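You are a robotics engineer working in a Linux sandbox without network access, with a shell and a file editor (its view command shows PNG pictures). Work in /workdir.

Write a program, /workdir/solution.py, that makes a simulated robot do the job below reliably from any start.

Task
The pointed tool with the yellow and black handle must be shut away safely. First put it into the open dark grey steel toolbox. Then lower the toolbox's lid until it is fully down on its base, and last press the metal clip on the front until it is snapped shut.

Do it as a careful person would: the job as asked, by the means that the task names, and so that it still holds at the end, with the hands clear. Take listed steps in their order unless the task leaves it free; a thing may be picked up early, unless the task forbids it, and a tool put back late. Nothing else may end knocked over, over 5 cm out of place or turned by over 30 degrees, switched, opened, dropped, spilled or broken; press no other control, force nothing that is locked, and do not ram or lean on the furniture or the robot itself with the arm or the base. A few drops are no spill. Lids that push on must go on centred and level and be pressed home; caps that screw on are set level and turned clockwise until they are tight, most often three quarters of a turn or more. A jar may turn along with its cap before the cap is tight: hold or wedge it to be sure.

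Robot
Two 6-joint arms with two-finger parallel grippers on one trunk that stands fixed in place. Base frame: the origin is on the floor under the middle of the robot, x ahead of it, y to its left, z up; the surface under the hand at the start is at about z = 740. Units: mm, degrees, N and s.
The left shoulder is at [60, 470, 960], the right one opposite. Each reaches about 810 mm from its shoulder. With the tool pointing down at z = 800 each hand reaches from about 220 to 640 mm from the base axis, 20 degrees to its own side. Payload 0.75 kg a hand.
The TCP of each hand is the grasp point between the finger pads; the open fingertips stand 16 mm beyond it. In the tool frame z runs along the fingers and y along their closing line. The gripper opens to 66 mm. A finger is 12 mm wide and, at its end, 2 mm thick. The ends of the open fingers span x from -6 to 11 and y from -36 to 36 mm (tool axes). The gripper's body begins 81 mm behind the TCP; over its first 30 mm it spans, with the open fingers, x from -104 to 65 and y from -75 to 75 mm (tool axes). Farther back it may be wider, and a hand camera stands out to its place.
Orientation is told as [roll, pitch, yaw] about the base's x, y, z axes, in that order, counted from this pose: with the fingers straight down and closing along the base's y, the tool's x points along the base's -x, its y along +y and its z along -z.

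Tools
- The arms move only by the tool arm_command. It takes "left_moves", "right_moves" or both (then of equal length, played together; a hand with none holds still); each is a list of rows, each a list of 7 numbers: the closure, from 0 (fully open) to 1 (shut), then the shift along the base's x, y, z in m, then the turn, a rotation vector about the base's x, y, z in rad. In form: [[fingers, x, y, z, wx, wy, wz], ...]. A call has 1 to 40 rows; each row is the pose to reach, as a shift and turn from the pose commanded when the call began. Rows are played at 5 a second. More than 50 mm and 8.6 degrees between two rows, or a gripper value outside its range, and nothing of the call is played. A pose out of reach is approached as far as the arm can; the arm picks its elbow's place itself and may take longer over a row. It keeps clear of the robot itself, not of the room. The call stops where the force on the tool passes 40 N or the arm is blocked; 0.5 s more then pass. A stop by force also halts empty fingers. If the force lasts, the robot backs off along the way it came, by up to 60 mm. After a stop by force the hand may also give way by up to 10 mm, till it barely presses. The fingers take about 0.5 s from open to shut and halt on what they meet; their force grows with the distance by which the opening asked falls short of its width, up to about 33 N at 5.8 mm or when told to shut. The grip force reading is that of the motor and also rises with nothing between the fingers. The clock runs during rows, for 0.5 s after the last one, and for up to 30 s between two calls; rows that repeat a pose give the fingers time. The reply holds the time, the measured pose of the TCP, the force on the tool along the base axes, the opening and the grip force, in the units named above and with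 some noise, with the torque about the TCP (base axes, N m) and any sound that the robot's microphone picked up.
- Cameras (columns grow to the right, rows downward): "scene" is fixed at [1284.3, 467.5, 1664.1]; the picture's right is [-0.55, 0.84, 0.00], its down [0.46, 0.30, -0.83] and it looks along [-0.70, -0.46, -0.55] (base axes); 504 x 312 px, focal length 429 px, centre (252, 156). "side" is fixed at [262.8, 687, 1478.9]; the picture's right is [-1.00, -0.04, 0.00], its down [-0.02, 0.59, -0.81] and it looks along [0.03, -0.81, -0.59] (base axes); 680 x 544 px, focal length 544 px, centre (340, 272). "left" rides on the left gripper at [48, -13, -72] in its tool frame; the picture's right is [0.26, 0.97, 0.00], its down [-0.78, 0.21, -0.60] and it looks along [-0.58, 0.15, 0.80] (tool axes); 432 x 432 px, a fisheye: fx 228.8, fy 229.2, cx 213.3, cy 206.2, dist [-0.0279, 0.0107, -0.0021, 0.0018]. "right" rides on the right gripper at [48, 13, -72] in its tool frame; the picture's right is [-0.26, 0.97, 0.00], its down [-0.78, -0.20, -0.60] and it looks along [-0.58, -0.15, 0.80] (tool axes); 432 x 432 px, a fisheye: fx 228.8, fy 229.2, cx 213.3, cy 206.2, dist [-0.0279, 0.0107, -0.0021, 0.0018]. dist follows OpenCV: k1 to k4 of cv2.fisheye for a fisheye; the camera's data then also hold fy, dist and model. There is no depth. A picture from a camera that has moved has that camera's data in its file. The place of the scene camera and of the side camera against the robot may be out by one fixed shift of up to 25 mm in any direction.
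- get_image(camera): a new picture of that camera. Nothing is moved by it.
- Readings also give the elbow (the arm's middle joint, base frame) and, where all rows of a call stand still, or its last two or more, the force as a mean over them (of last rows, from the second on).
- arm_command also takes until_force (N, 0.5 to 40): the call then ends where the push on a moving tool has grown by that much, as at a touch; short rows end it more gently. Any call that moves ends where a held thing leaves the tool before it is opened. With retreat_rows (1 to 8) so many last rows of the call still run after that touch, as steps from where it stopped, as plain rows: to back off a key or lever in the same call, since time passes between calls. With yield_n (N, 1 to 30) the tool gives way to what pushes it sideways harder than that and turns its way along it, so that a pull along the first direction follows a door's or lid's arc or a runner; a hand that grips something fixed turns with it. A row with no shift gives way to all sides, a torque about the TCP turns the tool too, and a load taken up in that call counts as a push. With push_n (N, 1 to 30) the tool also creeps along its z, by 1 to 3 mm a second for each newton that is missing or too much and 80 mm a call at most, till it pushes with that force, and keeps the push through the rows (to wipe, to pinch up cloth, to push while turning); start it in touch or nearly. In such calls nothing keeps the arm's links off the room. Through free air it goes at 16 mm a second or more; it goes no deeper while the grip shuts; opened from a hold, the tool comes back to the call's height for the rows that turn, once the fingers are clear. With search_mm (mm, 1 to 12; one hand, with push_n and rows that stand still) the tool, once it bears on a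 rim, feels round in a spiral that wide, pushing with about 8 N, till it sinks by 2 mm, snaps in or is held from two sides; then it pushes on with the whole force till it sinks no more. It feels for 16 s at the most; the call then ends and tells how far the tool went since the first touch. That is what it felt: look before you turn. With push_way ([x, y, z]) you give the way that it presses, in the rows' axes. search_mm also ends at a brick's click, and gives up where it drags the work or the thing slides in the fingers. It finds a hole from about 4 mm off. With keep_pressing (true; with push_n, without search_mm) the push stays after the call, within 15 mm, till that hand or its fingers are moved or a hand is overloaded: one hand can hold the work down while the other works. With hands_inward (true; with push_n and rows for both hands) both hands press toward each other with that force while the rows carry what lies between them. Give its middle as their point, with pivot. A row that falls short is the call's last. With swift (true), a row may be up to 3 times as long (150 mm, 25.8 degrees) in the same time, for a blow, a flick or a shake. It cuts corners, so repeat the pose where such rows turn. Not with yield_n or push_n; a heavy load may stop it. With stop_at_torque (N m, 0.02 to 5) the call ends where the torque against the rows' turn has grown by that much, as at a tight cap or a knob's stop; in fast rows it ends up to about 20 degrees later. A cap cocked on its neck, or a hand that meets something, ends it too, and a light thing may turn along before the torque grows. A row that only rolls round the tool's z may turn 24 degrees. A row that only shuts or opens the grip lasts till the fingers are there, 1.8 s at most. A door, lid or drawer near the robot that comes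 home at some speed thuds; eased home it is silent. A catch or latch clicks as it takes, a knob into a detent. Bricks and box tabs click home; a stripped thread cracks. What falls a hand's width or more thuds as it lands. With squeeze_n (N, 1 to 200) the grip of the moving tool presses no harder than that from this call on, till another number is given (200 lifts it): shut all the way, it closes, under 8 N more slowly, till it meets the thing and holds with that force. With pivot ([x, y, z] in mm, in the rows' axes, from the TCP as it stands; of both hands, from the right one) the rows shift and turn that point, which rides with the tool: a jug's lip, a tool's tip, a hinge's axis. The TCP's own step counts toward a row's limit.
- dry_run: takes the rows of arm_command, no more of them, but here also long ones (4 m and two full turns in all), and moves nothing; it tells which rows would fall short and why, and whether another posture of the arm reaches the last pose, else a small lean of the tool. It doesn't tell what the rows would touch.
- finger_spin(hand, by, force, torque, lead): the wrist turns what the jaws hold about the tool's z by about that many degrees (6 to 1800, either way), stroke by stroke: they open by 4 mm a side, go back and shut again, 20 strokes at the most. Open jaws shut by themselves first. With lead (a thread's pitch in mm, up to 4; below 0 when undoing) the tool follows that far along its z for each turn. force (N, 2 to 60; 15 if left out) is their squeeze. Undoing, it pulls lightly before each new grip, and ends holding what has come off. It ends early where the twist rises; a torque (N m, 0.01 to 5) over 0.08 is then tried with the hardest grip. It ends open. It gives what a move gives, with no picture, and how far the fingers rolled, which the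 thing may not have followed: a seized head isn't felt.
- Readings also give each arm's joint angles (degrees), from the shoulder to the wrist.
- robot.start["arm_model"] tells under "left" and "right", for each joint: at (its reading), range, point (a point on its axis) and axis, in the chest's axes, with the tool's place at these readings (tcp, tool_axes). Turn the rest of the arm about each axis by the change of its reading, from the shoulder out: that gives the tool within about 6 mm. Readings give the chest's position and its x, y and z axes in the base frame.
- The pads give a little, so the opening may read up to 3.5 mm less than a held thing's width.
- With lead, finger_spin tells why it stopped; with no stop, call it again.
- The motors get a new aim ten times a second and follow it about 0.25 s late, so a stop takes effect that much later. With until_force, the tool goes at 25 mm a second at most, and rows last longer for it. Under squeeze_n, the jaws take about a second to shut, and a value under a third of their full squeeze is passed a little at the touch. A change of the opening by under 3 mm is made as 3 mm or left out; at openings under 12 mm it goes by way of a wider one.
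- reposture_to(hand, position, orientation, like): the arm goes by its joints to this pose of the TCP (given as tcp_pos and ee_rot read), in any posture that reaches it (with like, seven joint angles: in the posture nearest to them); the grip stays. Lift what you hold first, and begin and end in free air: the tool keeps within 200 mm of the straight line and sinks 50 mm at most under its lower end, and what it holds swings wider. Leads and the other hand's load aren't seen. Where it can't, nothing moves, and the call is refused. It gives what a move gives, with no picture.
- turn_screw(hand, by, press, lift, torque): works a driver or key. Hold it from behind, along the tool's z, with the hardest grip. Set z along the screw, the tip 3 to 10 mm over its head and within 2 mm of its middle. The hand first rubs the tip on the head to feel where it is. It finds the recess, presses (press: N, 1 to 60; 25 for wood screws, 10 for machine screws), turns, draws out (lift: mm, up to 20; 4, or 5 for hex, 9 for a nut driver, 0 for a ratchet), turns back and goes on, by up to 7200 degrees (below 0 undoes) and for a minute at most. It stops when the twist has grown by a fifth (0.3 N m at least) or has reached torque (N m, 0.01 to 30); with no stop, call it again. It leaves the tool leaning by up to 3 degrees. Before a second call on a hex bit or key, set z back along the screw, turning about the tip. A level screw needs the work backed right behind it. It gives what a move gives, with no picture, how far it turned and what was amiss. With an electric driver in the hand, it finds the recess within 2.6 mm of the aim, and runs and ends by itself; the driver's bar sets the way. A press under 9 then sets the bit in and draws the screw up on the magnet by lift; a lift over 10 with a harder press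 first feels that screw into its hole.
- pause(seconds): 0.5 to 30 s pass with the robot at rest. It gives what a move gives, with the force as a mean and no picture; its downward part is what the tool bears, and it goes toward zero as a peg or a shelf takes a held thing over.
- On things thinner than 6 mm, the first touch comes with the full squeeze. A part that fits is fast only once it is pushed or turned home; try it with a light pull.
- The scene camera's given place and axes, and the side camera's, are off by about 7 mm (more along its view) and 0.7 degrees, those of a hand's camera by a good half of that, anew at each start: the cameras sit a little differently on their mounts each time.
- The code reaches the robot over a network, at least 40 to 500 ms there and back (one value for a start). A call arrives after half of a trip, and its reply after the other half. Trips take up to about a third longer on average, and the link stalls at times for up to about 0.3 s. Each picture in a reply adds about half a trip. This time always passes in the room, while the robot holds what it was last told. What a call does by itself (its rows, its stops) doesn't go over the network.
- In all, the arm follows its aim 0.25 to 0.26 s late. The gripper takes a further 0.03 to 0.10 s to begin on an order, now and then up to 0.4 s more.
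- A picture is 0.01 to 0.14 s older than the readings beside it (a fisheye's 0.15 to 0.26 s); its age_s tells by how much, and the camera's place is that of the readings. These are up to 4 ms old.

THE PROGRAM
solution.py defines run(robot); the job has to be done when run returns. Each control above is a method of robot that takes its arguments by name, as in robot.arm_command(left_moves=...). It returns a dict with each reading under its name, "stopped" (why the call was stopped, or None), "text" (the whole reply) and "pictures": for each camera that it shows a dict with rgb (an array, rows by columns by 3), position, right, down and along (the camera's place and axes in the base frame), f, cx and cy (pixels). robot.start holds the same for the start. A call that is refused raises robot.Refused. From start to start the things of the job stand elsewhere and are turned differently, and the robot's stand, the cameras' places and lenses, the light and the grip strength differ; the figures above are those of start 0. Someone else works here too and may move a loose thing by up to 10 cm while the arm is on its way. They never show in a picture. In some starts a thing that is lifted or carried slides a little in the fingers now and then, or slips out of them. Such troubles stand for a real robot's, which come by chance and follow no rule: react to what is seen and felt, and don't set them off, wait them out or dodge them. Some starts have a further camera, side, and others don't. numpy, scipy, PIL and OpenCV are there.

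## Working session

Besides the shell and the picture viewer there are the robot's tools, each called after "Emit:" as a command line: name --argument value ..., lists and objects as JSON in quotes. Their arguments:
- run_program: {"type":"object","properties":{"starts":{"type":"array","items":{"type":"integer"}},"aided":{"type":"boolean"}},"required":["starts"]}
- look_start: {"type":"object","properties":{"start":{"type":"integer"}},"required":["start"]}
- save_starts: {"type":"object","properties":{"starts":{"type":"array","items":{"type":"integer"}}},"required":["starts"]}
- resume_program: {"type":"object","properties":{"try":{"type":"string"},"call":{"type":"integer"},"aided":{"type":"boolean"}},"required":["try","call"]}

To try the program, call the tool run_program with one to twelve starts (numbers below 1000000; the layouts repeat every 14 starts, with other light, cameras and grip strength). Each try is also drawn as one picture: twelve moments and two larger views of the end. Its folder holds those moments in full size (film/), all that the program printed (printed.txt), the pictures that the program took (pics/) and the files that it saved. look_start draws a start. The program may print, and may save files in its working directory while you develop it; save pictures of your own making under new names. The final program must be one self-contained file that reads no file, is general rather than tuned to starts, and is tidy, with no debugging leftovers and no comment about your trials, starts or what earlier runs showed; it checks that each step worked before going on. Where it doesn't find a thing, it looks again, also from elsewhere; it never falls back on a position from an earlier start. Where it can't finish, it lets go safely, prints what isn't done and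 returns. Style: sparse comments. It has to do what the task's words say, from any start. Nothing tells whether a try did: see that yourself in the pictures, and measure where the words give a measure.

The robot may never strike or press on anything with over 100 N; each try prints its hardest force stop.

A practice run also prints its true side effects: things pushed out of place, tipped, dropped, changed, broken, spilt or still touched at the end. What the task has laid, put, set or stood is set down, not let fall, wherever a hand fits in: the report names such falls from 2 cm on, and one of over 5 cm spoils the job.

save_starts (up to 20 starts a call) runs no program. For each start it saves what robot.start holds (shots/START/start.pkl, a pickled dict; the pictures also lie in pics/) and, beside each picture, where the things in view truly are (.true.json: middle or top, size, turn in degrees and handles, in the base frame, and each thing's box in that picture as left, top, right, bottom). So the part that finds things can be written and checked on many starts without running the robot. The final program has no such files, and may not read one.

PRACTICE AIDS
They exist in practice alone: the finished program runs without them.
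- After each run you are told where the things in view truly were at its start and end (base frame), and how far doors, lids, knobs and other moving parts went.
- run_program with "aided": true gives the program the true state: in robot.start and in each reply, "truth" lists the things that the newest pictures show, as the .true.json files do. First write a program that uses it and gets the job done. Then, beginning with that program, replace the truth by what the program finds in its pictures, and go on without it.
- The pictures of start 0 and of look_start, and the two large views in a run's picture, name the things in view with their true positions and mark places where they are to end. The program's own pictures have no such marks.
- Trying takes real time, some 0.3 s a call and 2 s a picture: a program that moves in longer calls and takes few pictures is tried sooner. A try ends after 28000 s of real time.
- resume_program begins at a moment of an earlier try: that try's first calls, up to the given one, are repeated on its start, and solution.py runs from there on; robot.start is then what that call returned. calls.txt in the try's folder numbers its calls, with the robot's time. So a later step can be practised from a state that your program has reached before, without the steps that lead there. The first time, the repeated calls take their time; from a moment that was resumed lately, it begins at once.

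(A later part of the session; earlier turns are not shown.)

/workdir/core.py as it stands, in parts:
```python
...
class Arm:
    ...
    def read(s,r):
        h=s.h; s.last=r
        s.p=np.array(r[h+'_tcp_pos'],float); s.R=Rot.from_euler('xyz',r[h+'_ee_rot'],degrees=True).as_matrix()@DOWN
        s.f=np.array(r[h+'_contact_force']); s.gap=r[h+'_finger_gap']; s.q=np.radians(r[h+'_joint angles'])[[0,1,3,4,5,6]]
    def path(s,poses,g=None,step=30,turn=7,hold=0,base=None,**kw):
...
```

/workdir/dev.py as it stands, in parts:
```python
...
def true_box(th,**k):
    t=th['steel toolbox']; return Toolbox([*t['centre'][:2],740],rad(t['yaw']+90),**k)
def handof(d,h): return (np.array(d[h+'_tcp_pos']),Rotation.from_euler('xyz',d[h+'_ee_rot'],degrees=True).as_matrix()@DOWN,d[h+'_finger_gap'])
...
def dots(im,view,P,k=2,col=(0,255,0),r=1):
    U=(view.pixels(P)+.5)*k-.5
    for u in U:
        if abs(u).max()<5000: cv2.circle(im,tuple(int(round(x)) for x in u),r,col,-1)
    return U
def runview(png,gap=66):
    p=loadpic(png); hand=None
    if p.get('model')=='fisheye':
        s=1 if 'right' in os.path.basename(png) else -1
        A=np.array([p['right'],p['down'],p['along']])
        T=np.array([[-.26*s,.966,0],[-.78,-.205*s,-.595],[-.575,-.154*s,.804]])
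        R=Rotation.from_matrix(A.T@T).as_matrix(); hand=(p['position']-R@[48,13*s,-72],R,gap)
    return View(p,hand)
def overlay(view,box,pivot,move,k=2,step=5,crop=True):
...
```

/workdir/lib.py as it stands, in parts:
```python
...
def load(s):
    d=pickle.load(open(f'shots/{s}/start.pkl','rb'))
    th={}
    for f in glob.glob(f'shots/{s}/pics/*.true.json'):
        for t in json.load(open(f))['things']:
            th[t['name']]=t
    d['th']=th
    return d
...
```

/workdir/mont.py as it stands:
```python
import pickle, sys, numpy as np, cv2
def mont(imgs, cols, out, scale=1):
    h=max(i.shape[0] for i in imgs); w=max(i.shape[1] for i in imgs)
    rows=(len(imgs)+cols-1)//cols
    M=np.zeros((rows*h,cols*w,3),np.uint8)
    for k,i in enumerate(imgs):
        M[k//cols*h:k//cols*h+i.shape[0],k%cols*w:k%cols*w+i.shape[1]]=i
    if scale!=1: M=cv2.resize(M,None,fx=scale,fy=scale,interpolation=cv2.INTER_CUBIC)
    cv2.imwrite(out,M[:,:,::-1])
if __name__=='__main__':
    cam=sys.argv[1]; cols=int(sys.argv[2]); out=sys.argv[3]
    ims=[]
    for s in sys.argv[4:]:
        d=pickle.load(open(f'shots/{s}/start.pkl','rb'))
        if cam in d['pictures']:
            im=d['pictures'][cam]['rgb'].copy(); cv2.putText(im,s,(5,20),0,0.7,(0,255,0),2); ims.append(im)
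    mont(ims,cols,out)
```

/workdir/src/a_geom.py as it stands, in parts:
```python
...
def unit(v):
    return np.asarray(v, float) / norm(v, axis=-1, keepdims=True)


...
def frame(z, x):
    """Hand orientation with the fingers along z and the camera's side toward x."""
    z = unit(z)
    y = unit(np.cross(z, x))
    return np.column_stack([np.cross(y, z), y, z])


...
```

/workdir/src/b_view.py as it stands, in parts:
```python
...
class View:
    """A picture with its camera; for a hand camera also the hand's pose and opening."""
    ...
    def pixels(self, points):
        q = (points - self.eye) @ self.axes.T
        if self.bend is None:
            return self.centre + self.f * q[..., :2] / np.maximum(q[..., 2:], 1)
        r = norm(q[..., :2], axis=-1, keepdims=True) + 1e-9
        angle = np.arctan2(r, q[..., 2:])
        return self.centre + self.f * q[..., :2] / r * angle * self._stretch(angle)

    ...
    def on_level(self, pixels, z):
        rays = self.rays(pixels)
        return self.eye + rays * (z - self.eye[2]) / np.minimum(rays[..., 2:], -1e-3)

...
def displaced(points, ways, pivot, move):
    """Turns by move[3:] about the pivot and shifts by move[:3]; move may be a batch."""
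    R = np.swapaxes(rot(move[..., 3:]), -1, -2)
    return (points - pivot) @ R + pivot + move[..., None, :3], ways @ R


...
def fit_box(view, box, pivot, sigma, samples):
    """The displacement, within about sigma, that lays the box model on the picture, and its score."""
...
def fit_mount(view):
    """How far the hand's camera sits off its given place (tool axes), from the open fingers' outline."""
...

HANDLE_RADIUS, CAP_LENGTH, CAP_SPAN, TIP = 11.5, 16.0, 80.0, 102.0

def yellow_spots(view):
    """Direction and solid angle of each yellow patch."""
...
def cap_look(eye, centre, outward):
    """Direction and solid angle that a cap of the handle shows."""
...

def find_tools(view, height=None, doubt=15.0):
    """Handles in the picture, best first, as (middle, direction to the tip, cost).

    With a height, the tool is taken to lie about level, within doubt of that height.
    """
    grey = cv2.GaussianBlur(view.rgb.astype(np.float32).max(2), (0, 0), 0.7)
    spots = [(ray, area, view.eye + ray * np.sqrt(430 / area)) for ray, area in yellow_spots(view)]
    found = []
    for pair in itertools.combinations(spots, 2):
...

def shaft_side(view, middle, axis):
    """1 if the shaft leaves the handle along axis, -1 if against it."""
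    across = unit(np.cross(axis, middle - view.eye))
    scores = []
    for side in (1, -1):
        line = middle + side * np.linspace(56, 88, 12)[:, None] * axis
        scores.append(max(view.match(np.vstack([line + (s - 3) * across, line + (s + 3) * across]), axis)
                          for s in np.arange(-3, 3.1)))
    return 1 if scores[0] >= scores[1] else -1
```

View /workdir/v/a.png

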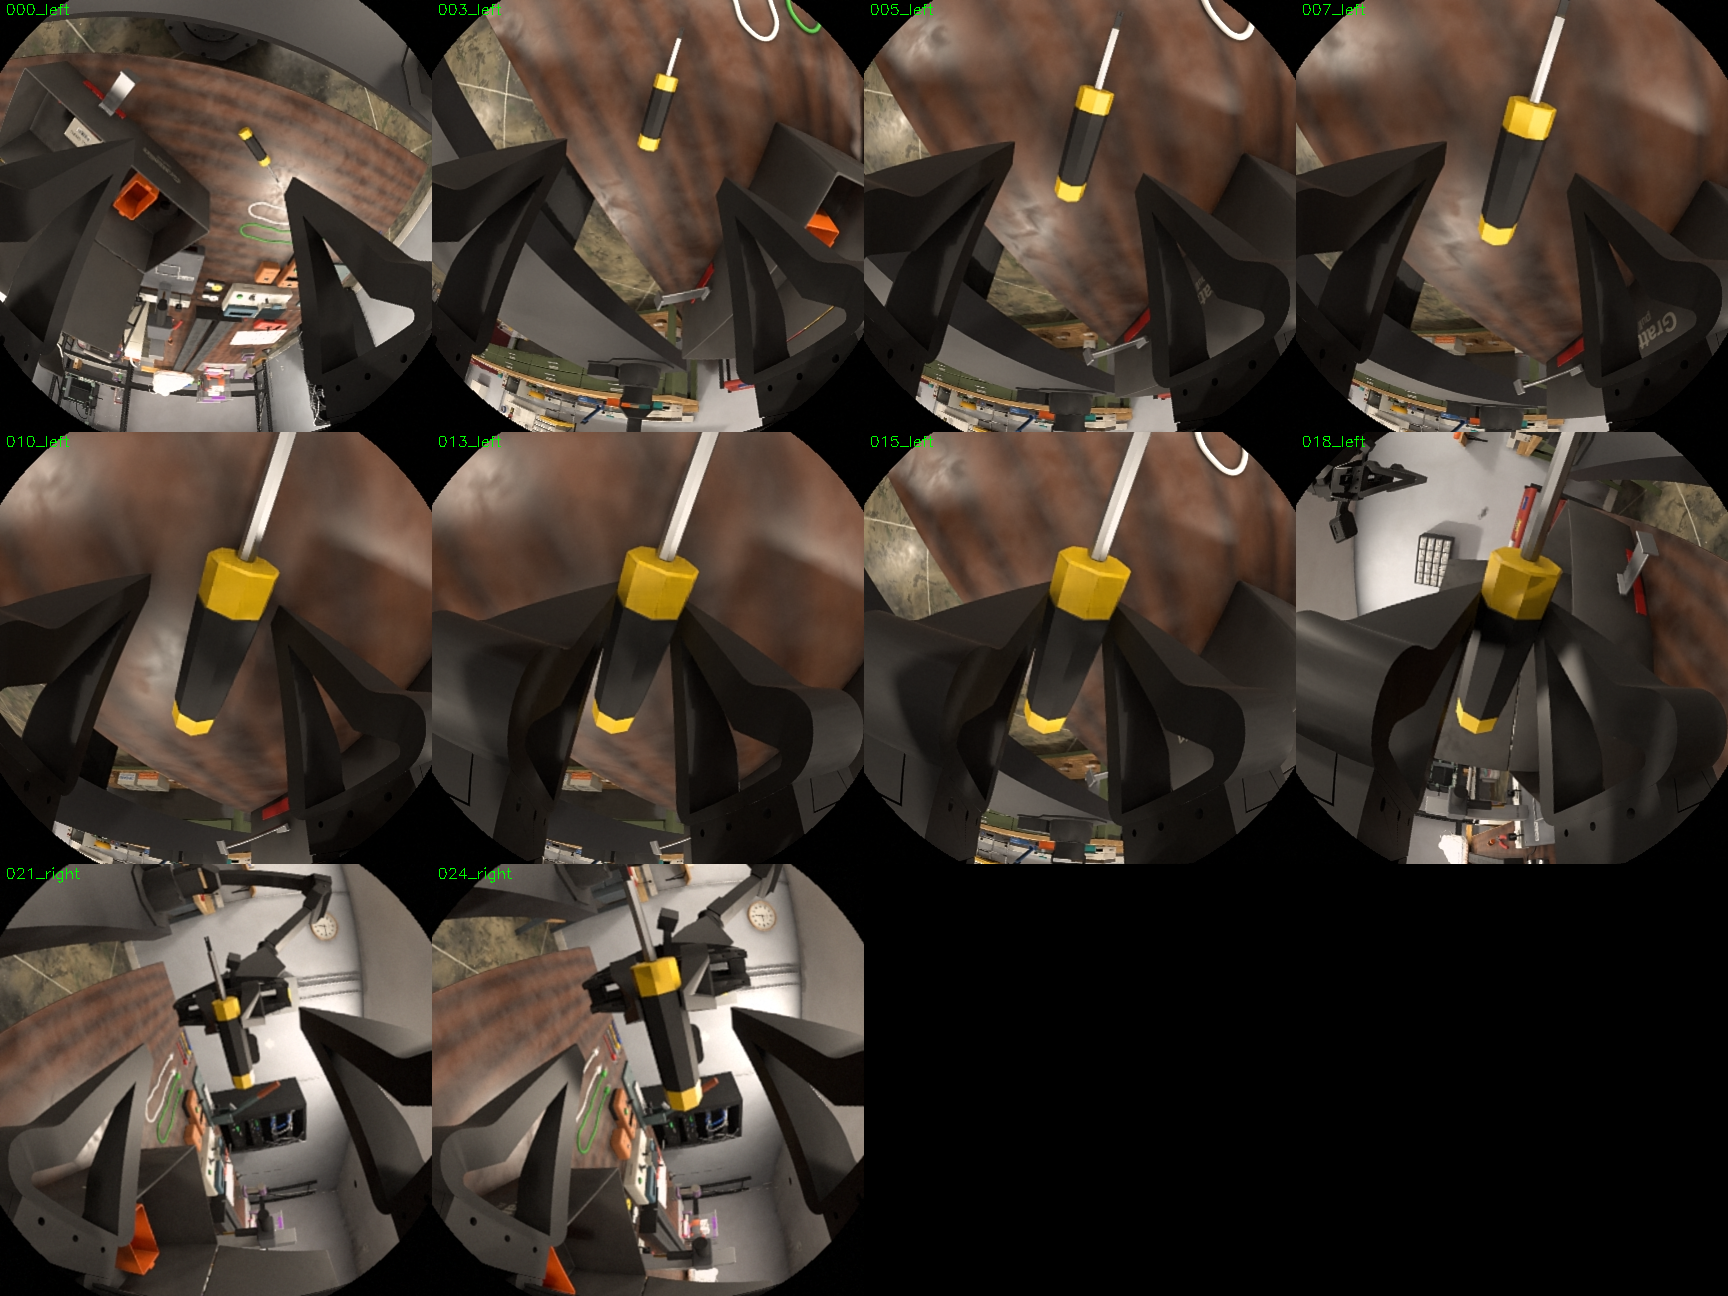

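```bash
cd /workdir && cat > t9.py <<'EOF'
from dev import *
d=load(1); ml=fit_mount(View(d['pictures']['left'],handof(d,'left')))[0]; mr=fit_mount(View(d['pictures']['right'],handof(d,'right')))[0]; print(ml,mr)
print(d['th']['punch-down tool'])
ims=[]
for f in sorted(glob.glob('runs/003_start1/pics/*_[lr]*.png'))[2:]:
    v=runview(f); v.eye+=v.hand[1]@(ml if 'left' in f else mr)
    S=sorted(yellow_spots(v),key=lambda s:-s[1])[:3]
    print(f[-13:],'tcp',v.hand[0],[(v.pixels(v.eye+100*r).round(),round(a*1e4,1),v.on_level(v.pixels(v.eye+100*r),760).round()) for r,a in S])
    r,g,b=cv2.split(cv2.GaussianBlur(v.rgb.astype(np.float32),(0,0),.7))
    y=(np.minimum(r, g) - b - 0.5 * np.abs(r - g)) / (np.maximum(r, g) + 15)
    ims.append(cv2.applyColorMap((np.clip(y/.7,0,1)*255).astype(np.uint8),cv2.COLORMAP_JET)[:,:,::-1])
mont(ims,4,'v/a.png',.8)
EOF
python3 t9.py
```

```text
[-3.7  2.1  3.3] [-0.6 -5.3  3.2]
{'name': 'punch-down tool', 'centre': [409.0, 193.0, 752.0], 'size': [150.0, 22.0, 24.0], 'yaw': 50.0, 'tilt': 0, 'foot_top_z': [740.0, 764.0], 'box': [238, 127, 280, 183]}
/003_left.png tcp [399.4 184.5 944.5] [(array([114., 369.]), np.float64(429.9), array([-1057., -1084.,   760.])), (array([240., 384.]), np.float64(111.0), array([ -129., -1366.,   760.])), (array([233., 320.]), np.float64(85.7), array([ 227., -280.,  760.]))]
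/005_left.png tcp [399.4 186.5 841.8] [(array([102., 382.]), np.float64(211.2), array([-1300., -1213.,   760.])), (array([230., 100.]), np.float64(180.0), array([416., 200., 760.])), (array([205., 190.]), np.float64(100.8), array([371., 143., 760.]))]
/007_left.png tcp [399.5 187.1 796.2] [(array([232., 118.]), np.float64(352.1), array([415., 200., 760.])), (array([199., 233.]), np.float64(128.2), array([369., 142., 760.])), (array([154., 331.]), np.float64(60.5), array([234.,   8., 760.]))]
/010_left.png tcp [399.  187.6 757.6] [(array([237., 153.]), np.float64(830.8), array([414., 200., 760.])), (array([190., 291.]), np.float64(130.1), array([364., 137., 760.])), (array([226., 391.]), np.float64(105.7), array([ 205., -309.,  760.]))]
/013_left.png tcp [397.2 189.3 758.7] [(array([223., 152.]), np.float64(843.2), array([408., 203., 760.])), (array([178., 289.]), np.float64(125.7), array([355., 141., 760.])), (array([227., 391.]), np.float64(103.5), array([ 206., -309.,  760.]))]
/015_left.png tcp [399.  188.  873.1] [(array([223., 152.]), np.float64(844.4), array([389., 159., 760.])), (array([178., 289.]), np.float64(139.8), array([245.,  -8., 760.])), (array([138., 389.]), np.float64(84.6), array([-1170., -1536.,   760.]))]
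/018_left.png tcp [334.1  75.1 970.6] [(array([223., 152.]), np.float64(838.5), array([ 706., -922.,  760.])), (array([177., 289.]), np.float64(131.4), array([2003., -941.,  760.])), (array([247.,  20.]), np.float64(40.1), array([ -122., -1621.,   760.]))]
021_right.png tcp [327.2 -71.1 984.1] [(array([226., 144.]), np.float64(121.9), array([3154., 7105.,  760.])), (array([242., 218.]), np.float64(47.4), array([4442., 4754.,  760.])), (array([288., 130.]), np.float64(8.8), array([ 81629., 209015.,  57138.]))]
/022_left.png tcp [334.4  75.7 970.7] [(array([222., 152.]), np.float64(859.5), array([ 712., -920.,  760.])), (array([177., 289.]), np.float64(130.0), array([1925., -877.,  760.])), (array([249.,  18.]), np.float64(39.3), array([ -125., -1598.,   760.]))]
024_right.png tcp [365.3  14.8 978.6] [(array([225., 112.]), np.float64(305.3), array([ 4344., 15930.,   760.])), (array([251., 235.]), np.float64(118.1), array([6439., 5954.,  760.])), (array([197., 340.]), np.float64(13.7), array([957., 178., 760.]))]
/025_left.png tcp [334.3  75.8 970.8] [(array([222., 151.]), np.float64(866.9), array([ 713., -927.,  760.])), (array([178., 289.]), np.float64(130.6), array([1918., -872.,  760.])), (array([249.,  17.]), np.float64(40.5), array([ -127., -1599.,   760.]))]
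```

View /workdir/v/a.png

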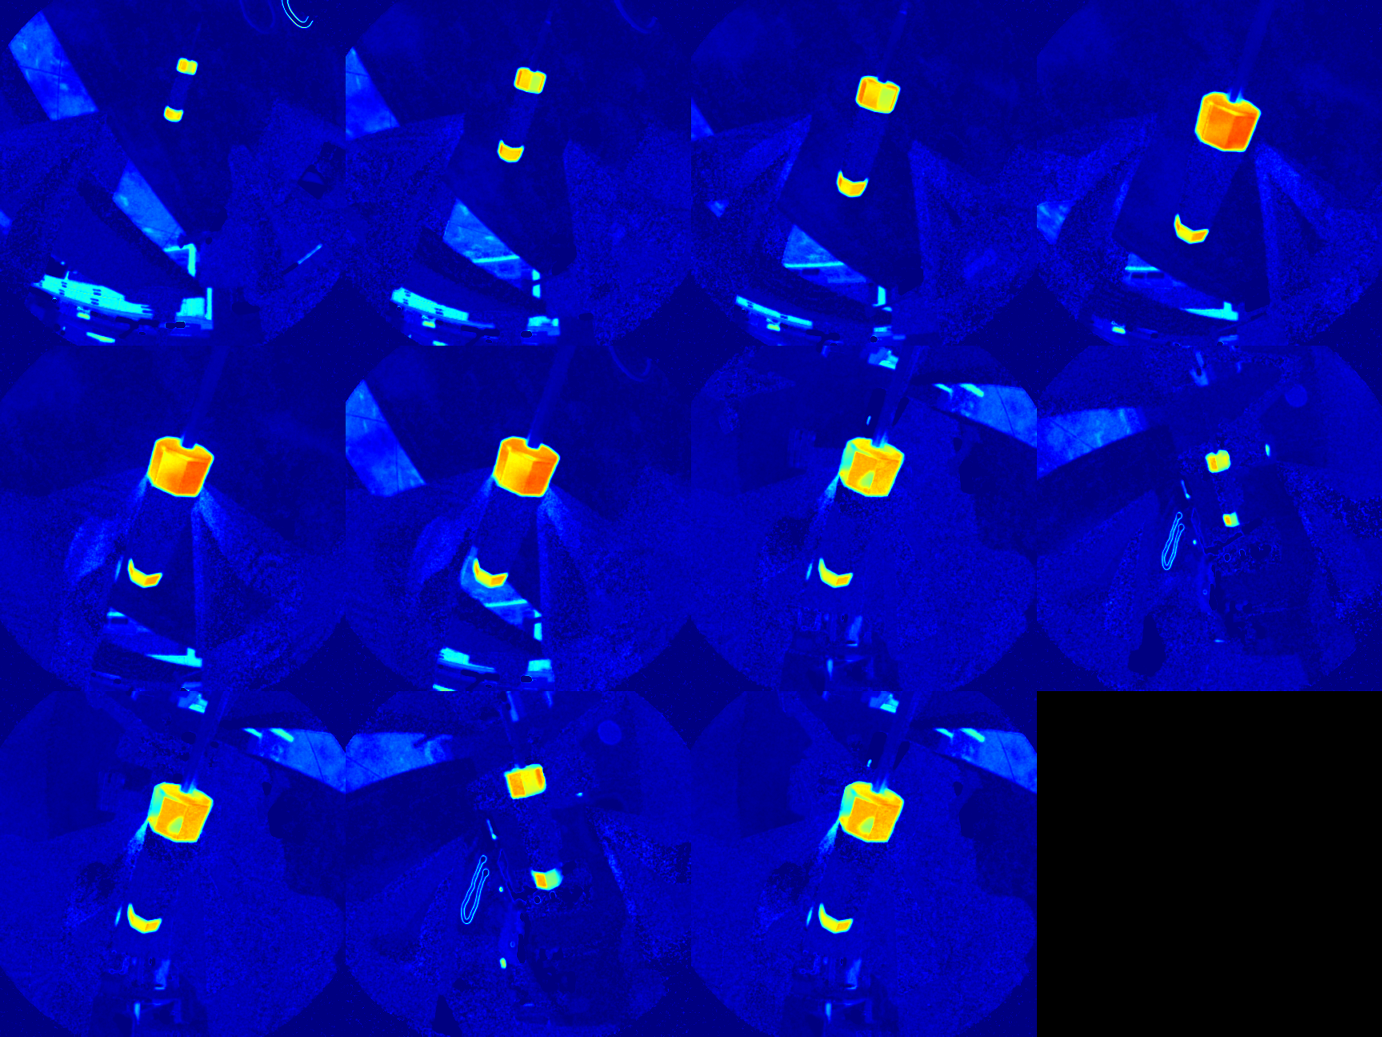

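```bash
cd /workdir && cat > t9.py <<'EOF'
from dev import *
d=load(1); ml=fit_mount(View(d['pictures']['left'],handof(d,'left')))[0]; mr=fit_mount(View(d['pictures']['right'],handof(d,'right')))[0]
def look(eye,centre,outward,L,r=11.4):
    across = frame(outward, outward[[1, 2, 0]] * [1, -1, 2] + 0.1)[:, :2]
    turn = np.linspace(0, 2 * np.pi, 32, endpoint=False)
    ring = np.column_stack([np.cos(turn), np.sin(turn)]) @ across.T
    points = centre + np.vstack([ring * r, outward * L / 2]) - eye
    facing = np.vstack([ring * 2 * L / len(turn), outward * r]) * np.pi * r
    areas = np.maximum(-(facing * points).sum(1), 0) / norm(points, axis=1) ** 3 + 1e-12
    return unit(areas @ unit(points)), areas.sum()
obs=[]
for n,px in (('003',[(233,83),(217,143)]),('005',[(230,100),(205,190)]),('007',[(232,118),(199,233)]),('010',[(237,153),(190,291)])):
    v=runview(f'runs/003_start1/pics/{n}_left.png'); v.eye+=v.hand[1]@ml
    S=yellow_spots(v); pr=[min(S,key=lambda s:norm(v.pixels(v.eye+100*s[0])-p)) for p in px]
    def res(x):
        ax=np.array([np.cos(x[2]),np.sin(x[2]),0]); m=np.r_[x[:2],752]; o=[]
        for (ray,a),s,L in zip(pr,(1,-1),x[4:6]):
            dd,aa=look(v.eye,m+s*ax*x[3]/2,s*ax,L); o+=[*(200*(dd-ray)),10*np.log(aa/a)]
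        return o
    f=least_squares(res,[390,170,.87,80,16,16]); print(n,f.x[:2],np.degrees(f.x[2]).round(1),f.x[3:].round(1),f.cost)
for s in range(20):
    d=load(s); t=d['th']['punch-down tool']; y=rad(t['yaw']); a0=np.array([np.cos(y),np.sin(y),0]); h=np.array(t['centre'])-27*a0
    for c in d['pictures']:
        if c=='right':continue
        v=View(d['pictures'][c],handof(d,c) if c in('left','right') else None)
        F=[F for F in find_tools(v,752,20) if norm(F[0]-h)<100]
        if not F: print(s,c,'none'); continue
        m,a,_=F[0]; S=yellow_spots(v); pr=[min(S,key=lambda q:norm(q[0]-unit(m+k*40*a-v.eye))) for k in (1,-1)]
        f=least_squares(res,[*h[:2],y,80,16,16]); print(s,c,(f.x[:2]-h[:2]).round(),np.degrees(f.x[2]-y).round(1),f.x[3:].round(1))
EOF
python3 t9.py
```

```text
003 [395.1 171. ] 50.7 [73.5 20.7 21. ] 9.355483964702964e-27
005 [393.9 171. ] 51.2 [71.1 17.8 17.7] 3.0516359968815752e-27
007 [392.9 170.7] 51.4 [72.  17.3 17.2] 1.6514078901142793e-27
010 [390.  167.7] 51.2 [76.6 18.6 18.6] 4.2686311287398695e-27
0 scene [20.  2.] -0.2 [70.8 26.3 24.6]
0 left [-7. -2.] 1.2 [71.1  9.5 16.9]
0 side [ 13. -21.] 0.9 [72.4 15.9 19. ]
1 scene [-8. -9.] 1.1 [72.3 30.7 33.9]
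1 left [-6. -0.] 1.8 [73.6 23.  24. ]
1 side [ -3. -22.] 0.3 [72.4 22.7 24.1]
2 scene [-47. -13.] -0.2 [73.6 29.6 29.9]
2 left [15. -8.] 2.7 [71.9 23.9 26.4]
2 side [  1. -13.] 0.6 [73.7 21.9 22.7]
3 scene [11.  3.] 0.2 [70.8 24.9 27.7]
3 left [27.  3.] 0.3 [79.4 14.3  9.6]
3 side [17. -2.] -0.1 [74.3 18.3 19.8]
4 scene [-2. 22.] 0.2 [72.6 21.6 19.4]
4 left [ 5. 14.] 4.0 [71.4 19.4 19.4]
4 side [7. 7.] -0.3 [71.6 20.3 19.7]
5 scene [-15.   3.] 6.5 [70.8 -2.1 29.8]
5 left [17. 28.] 2.4 [74.1 22.  23.5]
5 side [ 5. -6.] -0.0 [73.6 21.  19.7]
6 scene [3. 7.] 0.3 [72.7 26.  23.9]
6 left [ 5. 10.] 3.4 [73.  12.9 15.4]
6 side [-1.  7.] -7.6 [73.6  9.  10.1]
7 scene [10.  7.] -1.6 [72.6 21.4 21.6]
7 left [ -9. -23.] 2.6 [70.  11.5 16.7]
7 side [ 4. 12.] -0.8 [71.5 18.3 25.5]
8 scene [ 3. -4.] 0.1 [69.1 22.2 28.1]
8 left [12.  0.] 1.7 [71.2 23.6 22.3]
8 side [ -3. -19.] 0.5 [73.7 24.7 22.6]
9 scene [ 2. 20.] 0.0 [72.7 22.5 21.2]
9 left none
9 side [ 9. 11.] -0.2 [72.  20.1 26.2]
10 scene [ 4. -7.] 0.7 [69.8 21.4 21.5]
10 left [-23. -60.] -8.6 [65.6 17.1 16.3]
10 side [10.  8.] 0.6 [73.  22.3 23.2]
11 scene [-7. 26.] -0.3 [67.4 22.9 27.3]
11 left [13. 24.] -3.1 [70.6 23.3 24.5]
11 side [-7.  9.] -0.1 [73.6 21.9 21.2]
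12 scene [11.  1.] 1.3 [73.1 26.7 25.1]
12 left [48.  5.] -2.4 [76.1 23.  24.4]
12 side [13.  2.] 0.1 [74.1 22.2 22.1]
13 scene [-15.   9.] -1.5 [75.2 23.5 23.4]
13 left [15. -8.] 1.9 [72.5 23.  29.6]
13 side [-3.  3.] 0.8 [71.8 19.9 20.3]
14 scene [26. -8.] 0.6 [70.6 30.1 24.9]
14 left [-18.  -8.] -1.1 [70.8 20.9 27. ]
14 side [-6. -5.] 0.6 [72.7 18.7 18.5]
15 scene [-5. 19.] -0.9 [70.5 28.3 29.6]
15 left none
15 side [-9. -5.] 0.4 [71.8 19.3 23. ]
16 scene [-7. -7.] 0.5 [71.9 26.3 23.7]
16 left [18.  2.] 2.8 [73.5 21.4 21.9]
16 side [-25.  -4.] 0.5 [71.6 30.  24.8]
17 scene [-25.  -9.] -0.0 [71.4 22.  30.4]
17 left [24. 10.] 0.4 [74.3 19.9 23.5]
17 side [-14.  -6.] 2.0 [69.8 19.6 21. ]
18 scene [-6. -2.] -0.3 [73.9 27.  27.7]
18 left [-2. 10.] 3.2 [71.4 22.4 20. ]
18 side [-8. -9.] -0.6 [71.6 23.2 22.3]
19 scene [-1. -8.] 0.1 [68.2 19.1 26.1]
19 left [ 8. 29.] 4.8 [74.9 16.9  9.7]
19 side [-18.   6.] -0.4 [73.8 22.5 21.4]
```

```bash
cd /workdir && python3 - <<'EOF'
from dev import *
d=load(0); print(d.keys()); m=d['arm_model']['right']; print({k:m[k] for k in m}); print(d['text'][:1500])
for s in range(14):
    d=load(s); t=d['th']; b=t['steel toolbox']; k=t['punch-down tool']
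    print(s,d['left_tcp_pos'],d['right_tcp_pos'],b['centre'][:2],b['yaw']+90,k['centre'],k['yaw'],list(d['pictures']))
for n,t in load(0)['th'].items(): print(n,t.get('centre'),t.get('size'),t.get('yaw'))
EOF
grep -h -i heard -r runs/*/calls.txt runs/*/printed.txt | head -5; cat runs/006_start4/printed.txt | cut -c1-220
```

```text
dict_keys(['stopped', 'text', 'time_s', 'left_tcp_pos', 'left_ee_rot', 'left_contact_force', 'left_ft_torque', 'left_finger_gap', 'left_grip_force', 'left_joint angles', 'left_elbow', 'right_tcp_pos', 'right_ee_rot', 'right_contact_force', 'right_ft_torque', 'right_finger_gap', 'right_grip_force', 'right_joint angles', 'right_elbow', 'chest position', 'chest axes', 'pictures', 'arm_model', 'th'])
{'at': [37.6, -4.48, 0.0, 82.17, -0.01, 102.86, 37.41], 'range': [[-175.0, 175.0], [-104.0, 70.0], [0.0, 0.0], [2.0, 178.0], [-175.0, 175.0], [-105.0, 126.0], [-175.0, 175.0]], 'point': [[60.0, -470.0, -48.0], [60.0, -470.0, 0.0], [60.0, -470.0, 0.0], [88.5, -448.1, 303.7], [243.3, -328.9, 346.4], [320.7, -269.3, 367.7], [319.9, -269.9, 263.0]], 'axis': [[0.0, 0.0, 1.0], [-0.6101, 0.7923, 0.0], [0.0, 0.0, 0.0], [-0.6101, 0.7923, 0.0], [0.7741, 0.5961, 0.2132], [-0.6101, 0.7924, -0.0002], [-0.0075, -0.006, -1.0]], 'slides': [False, False, False, False, False, False, False], 'tcp': [319.3, -270.4, 168.0], 'tool_axes': [[-1.0, -0.0023, 0.0067], [-0.0024, 1.0, -0.0059], [-0.0067, -0.006, -1.0]]}
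time_s: 0.0
left_tcp_pos: [285.5, 53.5, 1125.5]
left_ee_rot: [0.6, 0.4, -0.1]
left_contact_force: [-1.1, 2.5, -1.3]
left_ft_torque: [-0.04, -0.04, 0.0]
left_finger_gap: 66.1
left_grip_force: 0.1
left_joint angles: [61.5, 33.5, 0.0, 26.9, 0.2, 120.4, 61.4]
left_elbow: [163.0, 280.8, 1177.1]
right_tcp_pos: [319.1, -270.4, 1128.0]
right_ee_rot: [-0.3, 0.4, 0.1]
right_contact_force: [0.0, -0.7, -0.7]
right_ft_torque: [-0.04, 0.05, 0.0]
right_finger_gap: 66.1
right_grip_force: 0.0
right_joint angles: [37.6, -4.5, 0.0, 82.2, 0.0, 102.9, 37.4]
right_elbow: [88.1, -448.1, 1263.8]
chest position: [0.0, -0.0, 960.0]
chest axes: [[1.0, 0.0, 0.0], [0.0, 1.0, 0.0], [0.0, 0.0, 1.0]]
0 [285.5, 53.5, 1125.5] [319.1, -270.4, 1128.0] [483.0, -140.0] -35.0 [398.0, 190.0, 752.0] 131.0 ['scene', 'right', 'left', 'side']
1 [286.5, 50.7, 1125.9] [284.9, -209.7, 1127.8] [483.0, -140.0] -35.0 [409.0, 193.0, 752.0] 50.0 ['scene', 'right', 'left', 'side']
2 [284.4, 58.3, 1125.4] [279.7, -217.1, 1127.9] [451.0, -114.0] -40.0 [405.0, 162.0, 752.0] 178.0 ['scene', 'right', 'left', 'side']
3 [278.8, 81.8, 1125.9] [312.8, -167.4, 1127.1] [461.0, -104.0] -37.0 [467.0, 195.0, 752.0] 4.0 ['scene', 'right', 'left', 'side']
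4 [280.1, 77.0, 1126.6] [322.7, -267.1, 1128.1] [457.0, -105.0] -7.0 [408.0, 221.0, 752.0] 153.0 ['scene', 'right', 'left', 'side']
5 [273.4, 99.1, 1126.4] [297.1, -192.1, 1127.4] [483.0, -90.0] -35.0 [460.0, 194.0, 752.0] -7.0 ['scene', 'right', 'left', 'side']
6 [278.3, 83.3, 1126.6] [266.5, -115.6, 1126.7] [483.0, -40.0] -35.0 [379.0, 269.0, 752.0] 167.0 ['scene', 'right', 'left', 'side']
7 [281.1, 73.3, 1126.9] [312.1, -167.2, 1126.6] [533.0, -90.0] -35.0 [435.0, 249.0, 752.0] 117.0 ['scene', 'right', 'left', 'side']
8 [267.7, 113.4, 1126.9] [313.5, -164.4, 1127.2] [483.0, -40.0] -35.0 [412.0, 256.0, 752.0] 7.0 ['scene', 'right', 'left', 'side']
9 [396.8, 470.5, 1122.6] [300.1, -189.3, 1126.8] [483.0, -140.0] -35.0 [413.0, 198.0, 752.0] 121.0 ['scene', 'right', 'left', 'side']
10 [277.1, 87.7, 1126.5] [258.9, -130.4, 1127.2] [533.0, -40.0] -35.0 [471.0, 273.0, 752.0] 159.0 ['scene', 'right', 'left', 'side']
11 [283.0, 65.7, 1126.1] [313.6, -163.7, 1127.1] [533.0, -90.0] -35.0 [469.0, 219.0, 752.0] 3.0 ['scene', 'right', 'left', 'side']
12 [287.1, 49.0, 1128.4] [278.4, -219.4, 1128.5] [533.0, -140.0] -35.0 [447.0, 160.0, 752.0] -158.0 ['scene', 'right', 'left', 'side']
13 [396.2, 469.3, 1124.2] [288.7, -206.2, 1128.1] [446.0, -102.0] -18.0 [421.0, 246.0, 752.0] 106.0 ['scene', 'right', 'left', 'side']
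punch-down tool [398.0, 190.0, 752.0] [150.0, 22.0, 24.0] 131.0
steel toolbox [483.0, -140.0, 807.0] [460.0, 210.0, 135.0] -125.0
steel toolbox lid [613.0, -231.0, 970.0] None None
toolbox latch [319.0, -105.0, 809.0] None None
wire nut [373.0, -234.0, 755.0] [16.0, 16.0, 22.0] -124.0
pull grip box [426.0, -192.0, 764.0] [80.0, 50.0, 40.0] -127.0
screwdriver [390.0, -144.0, 756.0] [190.0, 22.0, 24.0] -126.0
wall plate [506.0, -132.0, 747.0] [70.0, 114.0, 7.0] -123.0
out err [ 5. -0.  2.] F [-13.   8.   6.] lid -0.0 latch 70.0 [532.0, -40.0, 807.0] ['heard: thud']
4 err [-1. 10. -1.] F [ 30. -16.  -3.] lid -0.0 latch -0.0 [540.0, -50.0, 807.0] ['heard: click']
out err [2. 2. 1.] F [1. 2. 6.] lid -0.0 latch 70.0 [458.0, -105.0, 807.0] ['heard: thud']
2 err [2. 8. 6.] F [-13. -16.   4.] lid -0.0 latch -0.0 [458.0, -105.0, 807.0] ['heard: click']
ik [ 27. -10.  94.   0.  97.  27.] 0.0
lean 65
ik [ -3.  22.  70.  66.  92. -76.] 0.1
above err [ 0. -1.  6.] F [ 0. 26.  5.] lid 105.0 latch 70.0 [457.0, -105.0, 807.0] []
in err [ 1. -1.  1.] F [ 0. 31.  4.] lid 105.0 latch 70.0 [457.0, -105.0, 807.0] []
60 err [ 1. -3. 14.] F [ 5. 13.  4.] lid 69.4 latch 70.0 [457.0, -105.0, 807.0] []
20 err [ 1. -4.  9.] F [2. 1. 4.] lid 16.2 latch 70.0 [457.0, -105.0, 807.0] []
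6 err [ 5. -2.  5.] F [  0. -13.  15.] lid 2.4 latch 70.0 [458.0, -105.0, 807.0] []
STOP stopped in row 2 (right hand): the force on the tool passed its limit at 40 N (the readings are from
3 err [ 5. -2. 16.] F [  1.   1. -11.] lid 2.6 latch 70.0 [458.0, -105.0, 807.0] []
out err [2. 2. 1.] F [1. 2. 6.] lid -0.0 latch 70.0 [458.0, -105.0, 807.0] ['heard: thud']
ik [ 76.   8. 117. -30.  57. 100.] 0.0
front err [-7. -1.  1.] F [-5. -1.  0.] lid -0.0 latch 70.0 [458.0, -105.0, 807.0] []
low err [ 0.  0. -0.] F [ 2. -1.  6.] lid -0.0 latch 70.0 [458.0, -105.0, 807.0] []
under err [-4. -2. -4.] F [-10.  -3.   4.] lid -0.0 latch 70.0 [458.0, -105.0, 807.0] []
60 err [ -2.  -0. -12.] F [-2. -1. -9.] lid -0.0 latch 59.8 [458.0, -105.0, 807.0] []
40 err [ 1.  1. -0.] F [-1.  0. -9.] lid -0.0 latch 40.1 [458.0, -105.0, 807.0] []
20 err [ 1. -2.  0.] F [-2. -1. -9.] lid -0.0 latch 23.9 [458.0, -105.0, 807.0] []
10 err [1. 1. 3.] F [-2. -2. -4.] lid -0.0 latch 13.2 [458.0, -105.0, 807.0] []
0 err [3. 1. 9.] F [-0. -2.  4.] lid -0.0 latch 2.4 [458.0, -105.0, 807.0] []
0 err [2. 3. 7.] F [-7. -7.  2.] lid -0.0 latch 2.1 [458.0, -105.0, 807.0] []
1 err [2. 5. 6.] F [-13. -11.   2.] lid -0.0 latch 1.7 [458.0, -105.0, 807.0] []
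2 err [2. 8. 6.] F [-13. -16.   4.] lid -0.0 latch -0.0 [458.0, -105.0, 807.0] ['heard: click']
3 err [3. 9. 5.] F [-13. -22.   8.] lid -0.0 latch -0.0 [459.0, -105.0, 807.0] []
4 err [ 2. 18.  5.] F [-15. -18.   4.] lid -0.0 latch -0.0 [467.0, -105.0, 807.0] []
back err [ 2. 14. -0.] F [ 9.  2. -2.] lid -0.0 latch 0.0 [469.0, -104.0, 807.0] []
```

```bash
cd /workdir && python3 - <<'EOF'
s=open('src/b_view.py').read()
i=s.index('def find_tools'); j=s.index('def shaft_side')
new='''def lying(height, doubt):
    return lambda middle, axis: [(middle[2] - height) / doubt, axis[2] / 0.08]


def near(place, way, doubt, turn):
    return lambda middle, axis: [*(middle - place) / doubt, *np.cross(axis, way) / rad(turn)]


def find_tool(view, prior):
    """The handle that best fits the picture and the prior, as (middle, direction to the tip, cost), or None."""
    grey = cv2.GaussianBlur(view.rgb.astype(np.float32).max(2), (0, 0), 0.7)
    pixel = 1 / view.f[0]
    spots = [(ray, area, view.eye + ray * np.sqrt(430 / area)) for ray, area in yellow_spots(view)]
    best = None
    for pair in itertools.combinations(spots, 2):
        (ray0, area0, at0), (ray1, area1, at1) = pair
        depth = CAP_SPAN / norm(ray0 - ray1)
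        if not (0.06 < area0 / area1 < 16 and 0.3 < norm((at0 + at1) / 2 - view.eye) / depth < 2.5):
            continue
        slack = 0.6 * pixel + 0.6 / depth
        spread = 0.07 + 1.2 * pixel / np.sqrt(min(area0, area1))

        def misfit(x):
            axis = unit(x[3:])
            out = [[10 * (norm(x[3:]) - 1)], prior(x[:3], axis)]
            for (ray, area, _), side in zip(pair, (-1, 1)):
                seen, size = cap_look(view.eye, x[:3] + side * axis * CAP_SPAN / 2, side * axis)
                lack = np.log((np.sqrt(size) + pixel) ** 2 / area) / spread
                # Glare or a finger may take away part of a cap.
                out += [(seen - ray) / slack, [min(lack, np.arcsinh(lack))]]
            return np.concatenate(out)

        way = unit(ray1 - ray0) if norm(at1 - at0) > 130 else unit(at1 - at0)
        fit = least_squares(misfit, np.r_[(at0 + at1) / 2, way], x_scale=[20, 20, 20, 0.3, 0.3, 0.3], max_nfev=25)
        middle, axis = fit.x[:3], unit(fit.x[3:])
        facing = np.cross(axis, unit(np.cross(view.eye - middle, axis))) * HANDLE_RADIUS
        line = view.pixels(middle + facing + np.array([-36, 36, -16, -8, 0, 8, 16])[:, None] * axis)
        tone = grey[tuple(np.clip(np.rint(line), 0, view.size - 1).astype(int).T[::-1])]
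        dark = np.median(tone[2:]) / tone[:2].max()
        cost = 2 * fit.cost + (max(dark - 0.45, 0) / 0.08) ** 2
        if cost < (best[2] if best else 16):
            best = middle, axis * shaft_side(view, middle, axis), cost
    return best


'''
s=s[:i]+new+s[j:]
s=s.replace('11.5, 16.0, 80.0, 102.0','11.5, 18.0, 72.0, 105.0').replace('np.linspace(56, 88, 12)','np.linspace(52, 84, 12)')
open('src/b_view.py','w').write(s)
EOF
cat > t8.py <<'EOF'
from dev import *
def show(F,t):
    y=rad(t['yaw']); ax=np.array([np.cos(y),np.sin(y),0]); h=np.array(t['centre'])-30*ax
    return ' '.join(f"[{(m-h).round()} {np.degrees(np.arccos(np.clip(a@ax,-1,1))):.0f}d c{c:.1f}]" for m,a,c in [F]) if F else '-'
t0=time.time()
for s in range(20):
    d=load(s); out=[]; t=d['th']['punch-down tool']
    for c in d['pictures']:
        v=View(d['pictures'][c],handof(d,c) if c in('left','right') else None)
        out.append(c[:2]+' '+show(find_tool(v,lying(752,12)),t))
    print(s,' | '.join(out))
print(time.time()-t0)
d=load(1); ml=fit_mount(View(d['pictures']['left'],handof(d,'left')))[0]; mr=fit_mount(View(d['pictures']['right'],handof(d,'right')))[0]; print(ml,mr)
for f in sorted(glob.glob('runs/003_start1/pics/*_[lr]*.png'))[2:]:
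    v=runview(f); v.eye+=v.hand[1]@(ml if 'left' in f else mr); p,R,_=v.hand; n=int(os.path.basename(f)[:3])
    pr=lying(752,5) if n<11 else near(p-18*R[:,0],R[:,0],20,15) if 'left' in f else near(np.array([352,72,972.]),np.array([1,0,0.]),20,10)
    F=find_tool(v,pr)
    print(f[-13:],[(m.round(1),(m-v.hand[0])@v.hand[1],(100*a@v.hand[1]).round(),round(c,1)) for m,a,c in [F]] if F else None)
EOF
python3 t8.py
```

```text
0 sc [[17.  4. -1.] 0d c0.3] | ri [[-0. 35. -4.] 2d c2.1] | le [[-8.  1. -4.] 1d c4.7] | si [[ 12. -20.  -2.] 1d c1.6]
1 sc [[-4. -7.  2.] 1d c2.0] | ri [[-30.  60.   6.] 3d c1.3] | le [[-5.  1.  3.] 2d c0.2] | si [[ -1. -20.   1.] 1d c0.3]
2 sc [[-49. -13.   1.] 1d c0.5] | ri [[ 5.  3. -5.] 3d c1.7] | le [[12. -8.  1.] 3d c0.6] | si [[ -3. -11.   4.] 1d c0.5]
3 sc [[14.  3. -0.] 0d c0.4] | ri [[ 25. -43.  -8.] 7d c5.7] | le [[26.  1.  8.] 4d c8.0] | si [[19. -1.  2.] 1d c1.7]
4 sc [[-5. 24. -1.] 1d c0.5] | ri - | le [[ 4. 16. -3.] 4d c0.8] | si [[ 4.  9. -1.] 0d c0.4]
5 sc [[-12.   3.  -1.] 6d c4.3] | ri [[-14.  28.  -0.] 4d c0.7] | le [[18. 26.  3.] 2d c0.3] | si [[ 7. -6.  1.] 2d c0.4]
6 sc [[1. 8. 1.] 1d c0.4] | ri [[13. -8. -4.] 8d c4.1] | le [[ 2. 11. -1.] 3d c4.0] | si [[-4.  8.  0.] 8d c6.7]
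7 sc [[ 8. 10.  0.] 2d c0.2] | ri [[18.  7. -4.] 2d c0.8] | le [[ -7. -19.  -6.] 2d c4.3] | si [[ 3. 14. -1.] 1d c1.5]
8 sc [[ 5. -3. -2.] 1d c1.0] | ri [[ 26. -20.  -2.] 1d c0.7] | le [[16.  1. -1.] 2d c0.1] | si [[ -1. -16.   4.] 1d c1.2]
9 sc [[ 1. 23.  0.] 1d c0.2] | ri [[ 33. -21.  -6.] 4d c1.5] | le [[-6. 22. -7.] 4d c4.4] | si [[ 7. 13.  0.] 1d c1.3]
10 sc [[-0. -7. -3.] 2d c0.7] | ri [[-23.  20.  -2.] 2d c0.5] | le [[-19. -55. -13.] 7d c4.9] | si [[7. 9. 1.] 1d c0.2]
11 sc [[-5. 26. -2.] 2d c1.2] | ri [[-14.  48.   8.] 3d c1.7] | le [[16. 25. -1.] 3d c0.2] | si [[-5. 11.  3.] 0d c0.4]
12 sc [[ 8. -0.  1.] 2d c0.1] | ri - | le [[43.  3.  4.] 3d c0.6] | si [[9. 2. 4.] 1d c0.8]
13 sc [[-14.  12.   3.] 1d c1.0] | ri [[-32. -13. -11.] 8d c10.5] | le [[14. -4.  2.] 2d c1.6] | si [[-4.  6. -1.] 1d c0.6]
14 sc [[23. -6. -0.] 1d c0.7] | ri [[ 1. 35.  1.] 1d c0.3] | le [[-19.  -6.  -2.] 1d c1.0] | si [[-9. -3. -0.] 2d c1.2]
15 sc [[-3. 22.  1.] 1d c1.1] | ri [[-25.  62.   5.] 3d c1.6] | le [[ 1. 10. -1.] 1d c2.5] | si [[-8. -3. -1.] 0d c0.5]
16 sc [[-10.  -7.   0.] 0d c0.4] | ri [[ 1. -3. -7.] 4d c2.1] | le [[15.  1.  1.] 3d c0.3] | si [[-28.  -4.   0.] 1d c1.5]
17 sc [[-23.  -8.  -0.] 0d c1.5] | ri [[ 23. -53.  -8.] 5d c3.1] | le [[26.  9.  2.] 1d c0.8] | si [[-12.  -7.  -1.] 3d c0.6]
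18 sc [[-8.  1.  5.] 1d c2.2] | ri - | le [[-3. 12. -2.] 3d c0.3] | si [[-10.  -8.  -0.] 1d c0.2]
19 sc [[ 0. -9. -3.] 2d c1.6] | ri [[-27.  19.  -4.] 3d c1.5] | le [[10. 28.  2.] 4d c5.0] | si [[-16.   7.   4.] 1d c0.6]
15.20997667312622
[-3.7  2.1  3.3] [-0.6 -5.3  3.2]
/003_left.png [(array([395.3, 171.4, 753.8]), array([ -9.6,  17.6, 190.1]), array([100.,  -1.,  -1.]), np.float64(0.4))]
/005_left.png [(array([393.5, 170.3, 750. ]), array([-15.1,   8.5,  91.8]), array([100.,  -2.,  -1.]), np.float64(0.8))]
/007_left.png [(array([392.7, 170.3, 751. ]), array([-16.7,   6.8,  45.2]), array([100.,  -2.,  -0.]), np.float64(1.3))]
/010_left.png [(array([391.3, 169.9, 753.9]), array([-18.4,   5.5,   3.7]), array([100.,  -1.,   1.]), np.float64(2.0))]
/013_left.png [(array([384.7, 174.6, 755.1]), array([-19.3,  -0.1,   3.8]), array([100.,   2.,   1.]), np.float64(1.9))]
/015_left.png [(array([386.3, 173.4, 869.5]), array([-19.2,  -0.2,   3.8]), array([100.,   2.,   1.]), np.float64(0.8))]
/018_left.png [(array([353.5,  71.1, 970.4]), array([-19.3,  -0.4,   3.9]), array([100.,   2.,   1.]), np.float64(1.5))]
021_right.png [(array([389.7,  45.1, 984.2]), array([-61.6,  -0.7, 116.6]), array([99.,  3., 11.]), np.float64(9.9))]
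/022_left.png [(array([353.5,  72.2, 970.6]), array([-19.1,  -0.5,   3.5]), array([100.,   2.,   0.]), np.float64(1.4))]
024_right.png [(array([381.4,  58.3, 984.2]), array([-15.4,   5.9,  43.7]), array([99.,  2., 13.]), np.float64(7.6))]
/025_left.png [(array([353.2,  72.5, 970.8]), array([-18.8,  -0.6,   3.3]), array([100.,   2.,   0.]), np.float64(1.4))]
```

```bash
cd /workdir && cat > t9.py <<'EOF'
from dev import *
d=load(1); ml=fit_mount(View(d['pictures']['left'],handof(d,'left')))[0]; mr=fit_mount(View(d['pictures']['right'],handof(d,'right')))[0]
box=true_box(d['th']); ims=[]
for f in ('000_right','021_right','024_right','022_left'):
    v=runview(f'runs/003_start1/pics/{f}.png',21 if 'left' in f else 66); v.eye+=v.hand[1]@(ml if 'left' in f else mr)
    mv,sc=fit_box(v,box,v.hand[0],np.r_[[12]*3,rad([4]*3)],4000); print(f,mv[:3],np.degrees(mv[3:]),sc, json.load(open(f'runs/003_start1/pics/{f}.json')).get('age_s'))
    im=overlay(v,box,v.hand[0],mv); 
    dots(im,v,np.array([[320,70,973.],[392,70,973]]),2,(0,255,255),5); dots(im,v,displaced(np.array([[320,70,973.],[392,70,973]]),np.zeros((2,3)),v.hand[0],mv)[0],2,(255,0,0),5)
    ims.append(im)
mont(ims[1:3],2,'v/a.png',1)
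EOF
python3 t9.py; cat runs/003_start1/calls.txt | cut -c1-150
```

```text
000_right [-6.2  5.5 -1.5] [3.6 2.7 1.1] 0.5186042352511775 0.191
021_right [ 18.1 -16.9  -0.9] [ 2.4 -1.1 -6.6] 0.49805346245711646 0.179
024_right [ 16.  -14.8   7.7] [ 1.5  0.1 -4.9] 0.5515159801680644 0.19
022_left [ 1.5  3.  -5. ] [ 0.7  1.5 -0.6] 0.4001039761778109 0.193
1 5.4 s arm_command
2 5.4 s get_image
3 6.8 s arm_command
4 6.8 s get_image
5 7.8 s arm_command
6 7.9 s get_image
7 10.5 s arm_command
8 10.5 s get_image
9 11.3 s arm_command
10 13.1 s arm_command
11 13.1 s get_image
12 14.5 s arm_command
13 14.6 s get_image
14 20.1 s arm_command
15 20.1 s get_image
16 25.5 s arm_command
17 25.5 s get_image
18 25.6 s get_image
19 27.0 s arm_command
20 27.0 s get_image
21 27.1 s get_image
22 27.2 s get_image
23 27.3 s get_image
```

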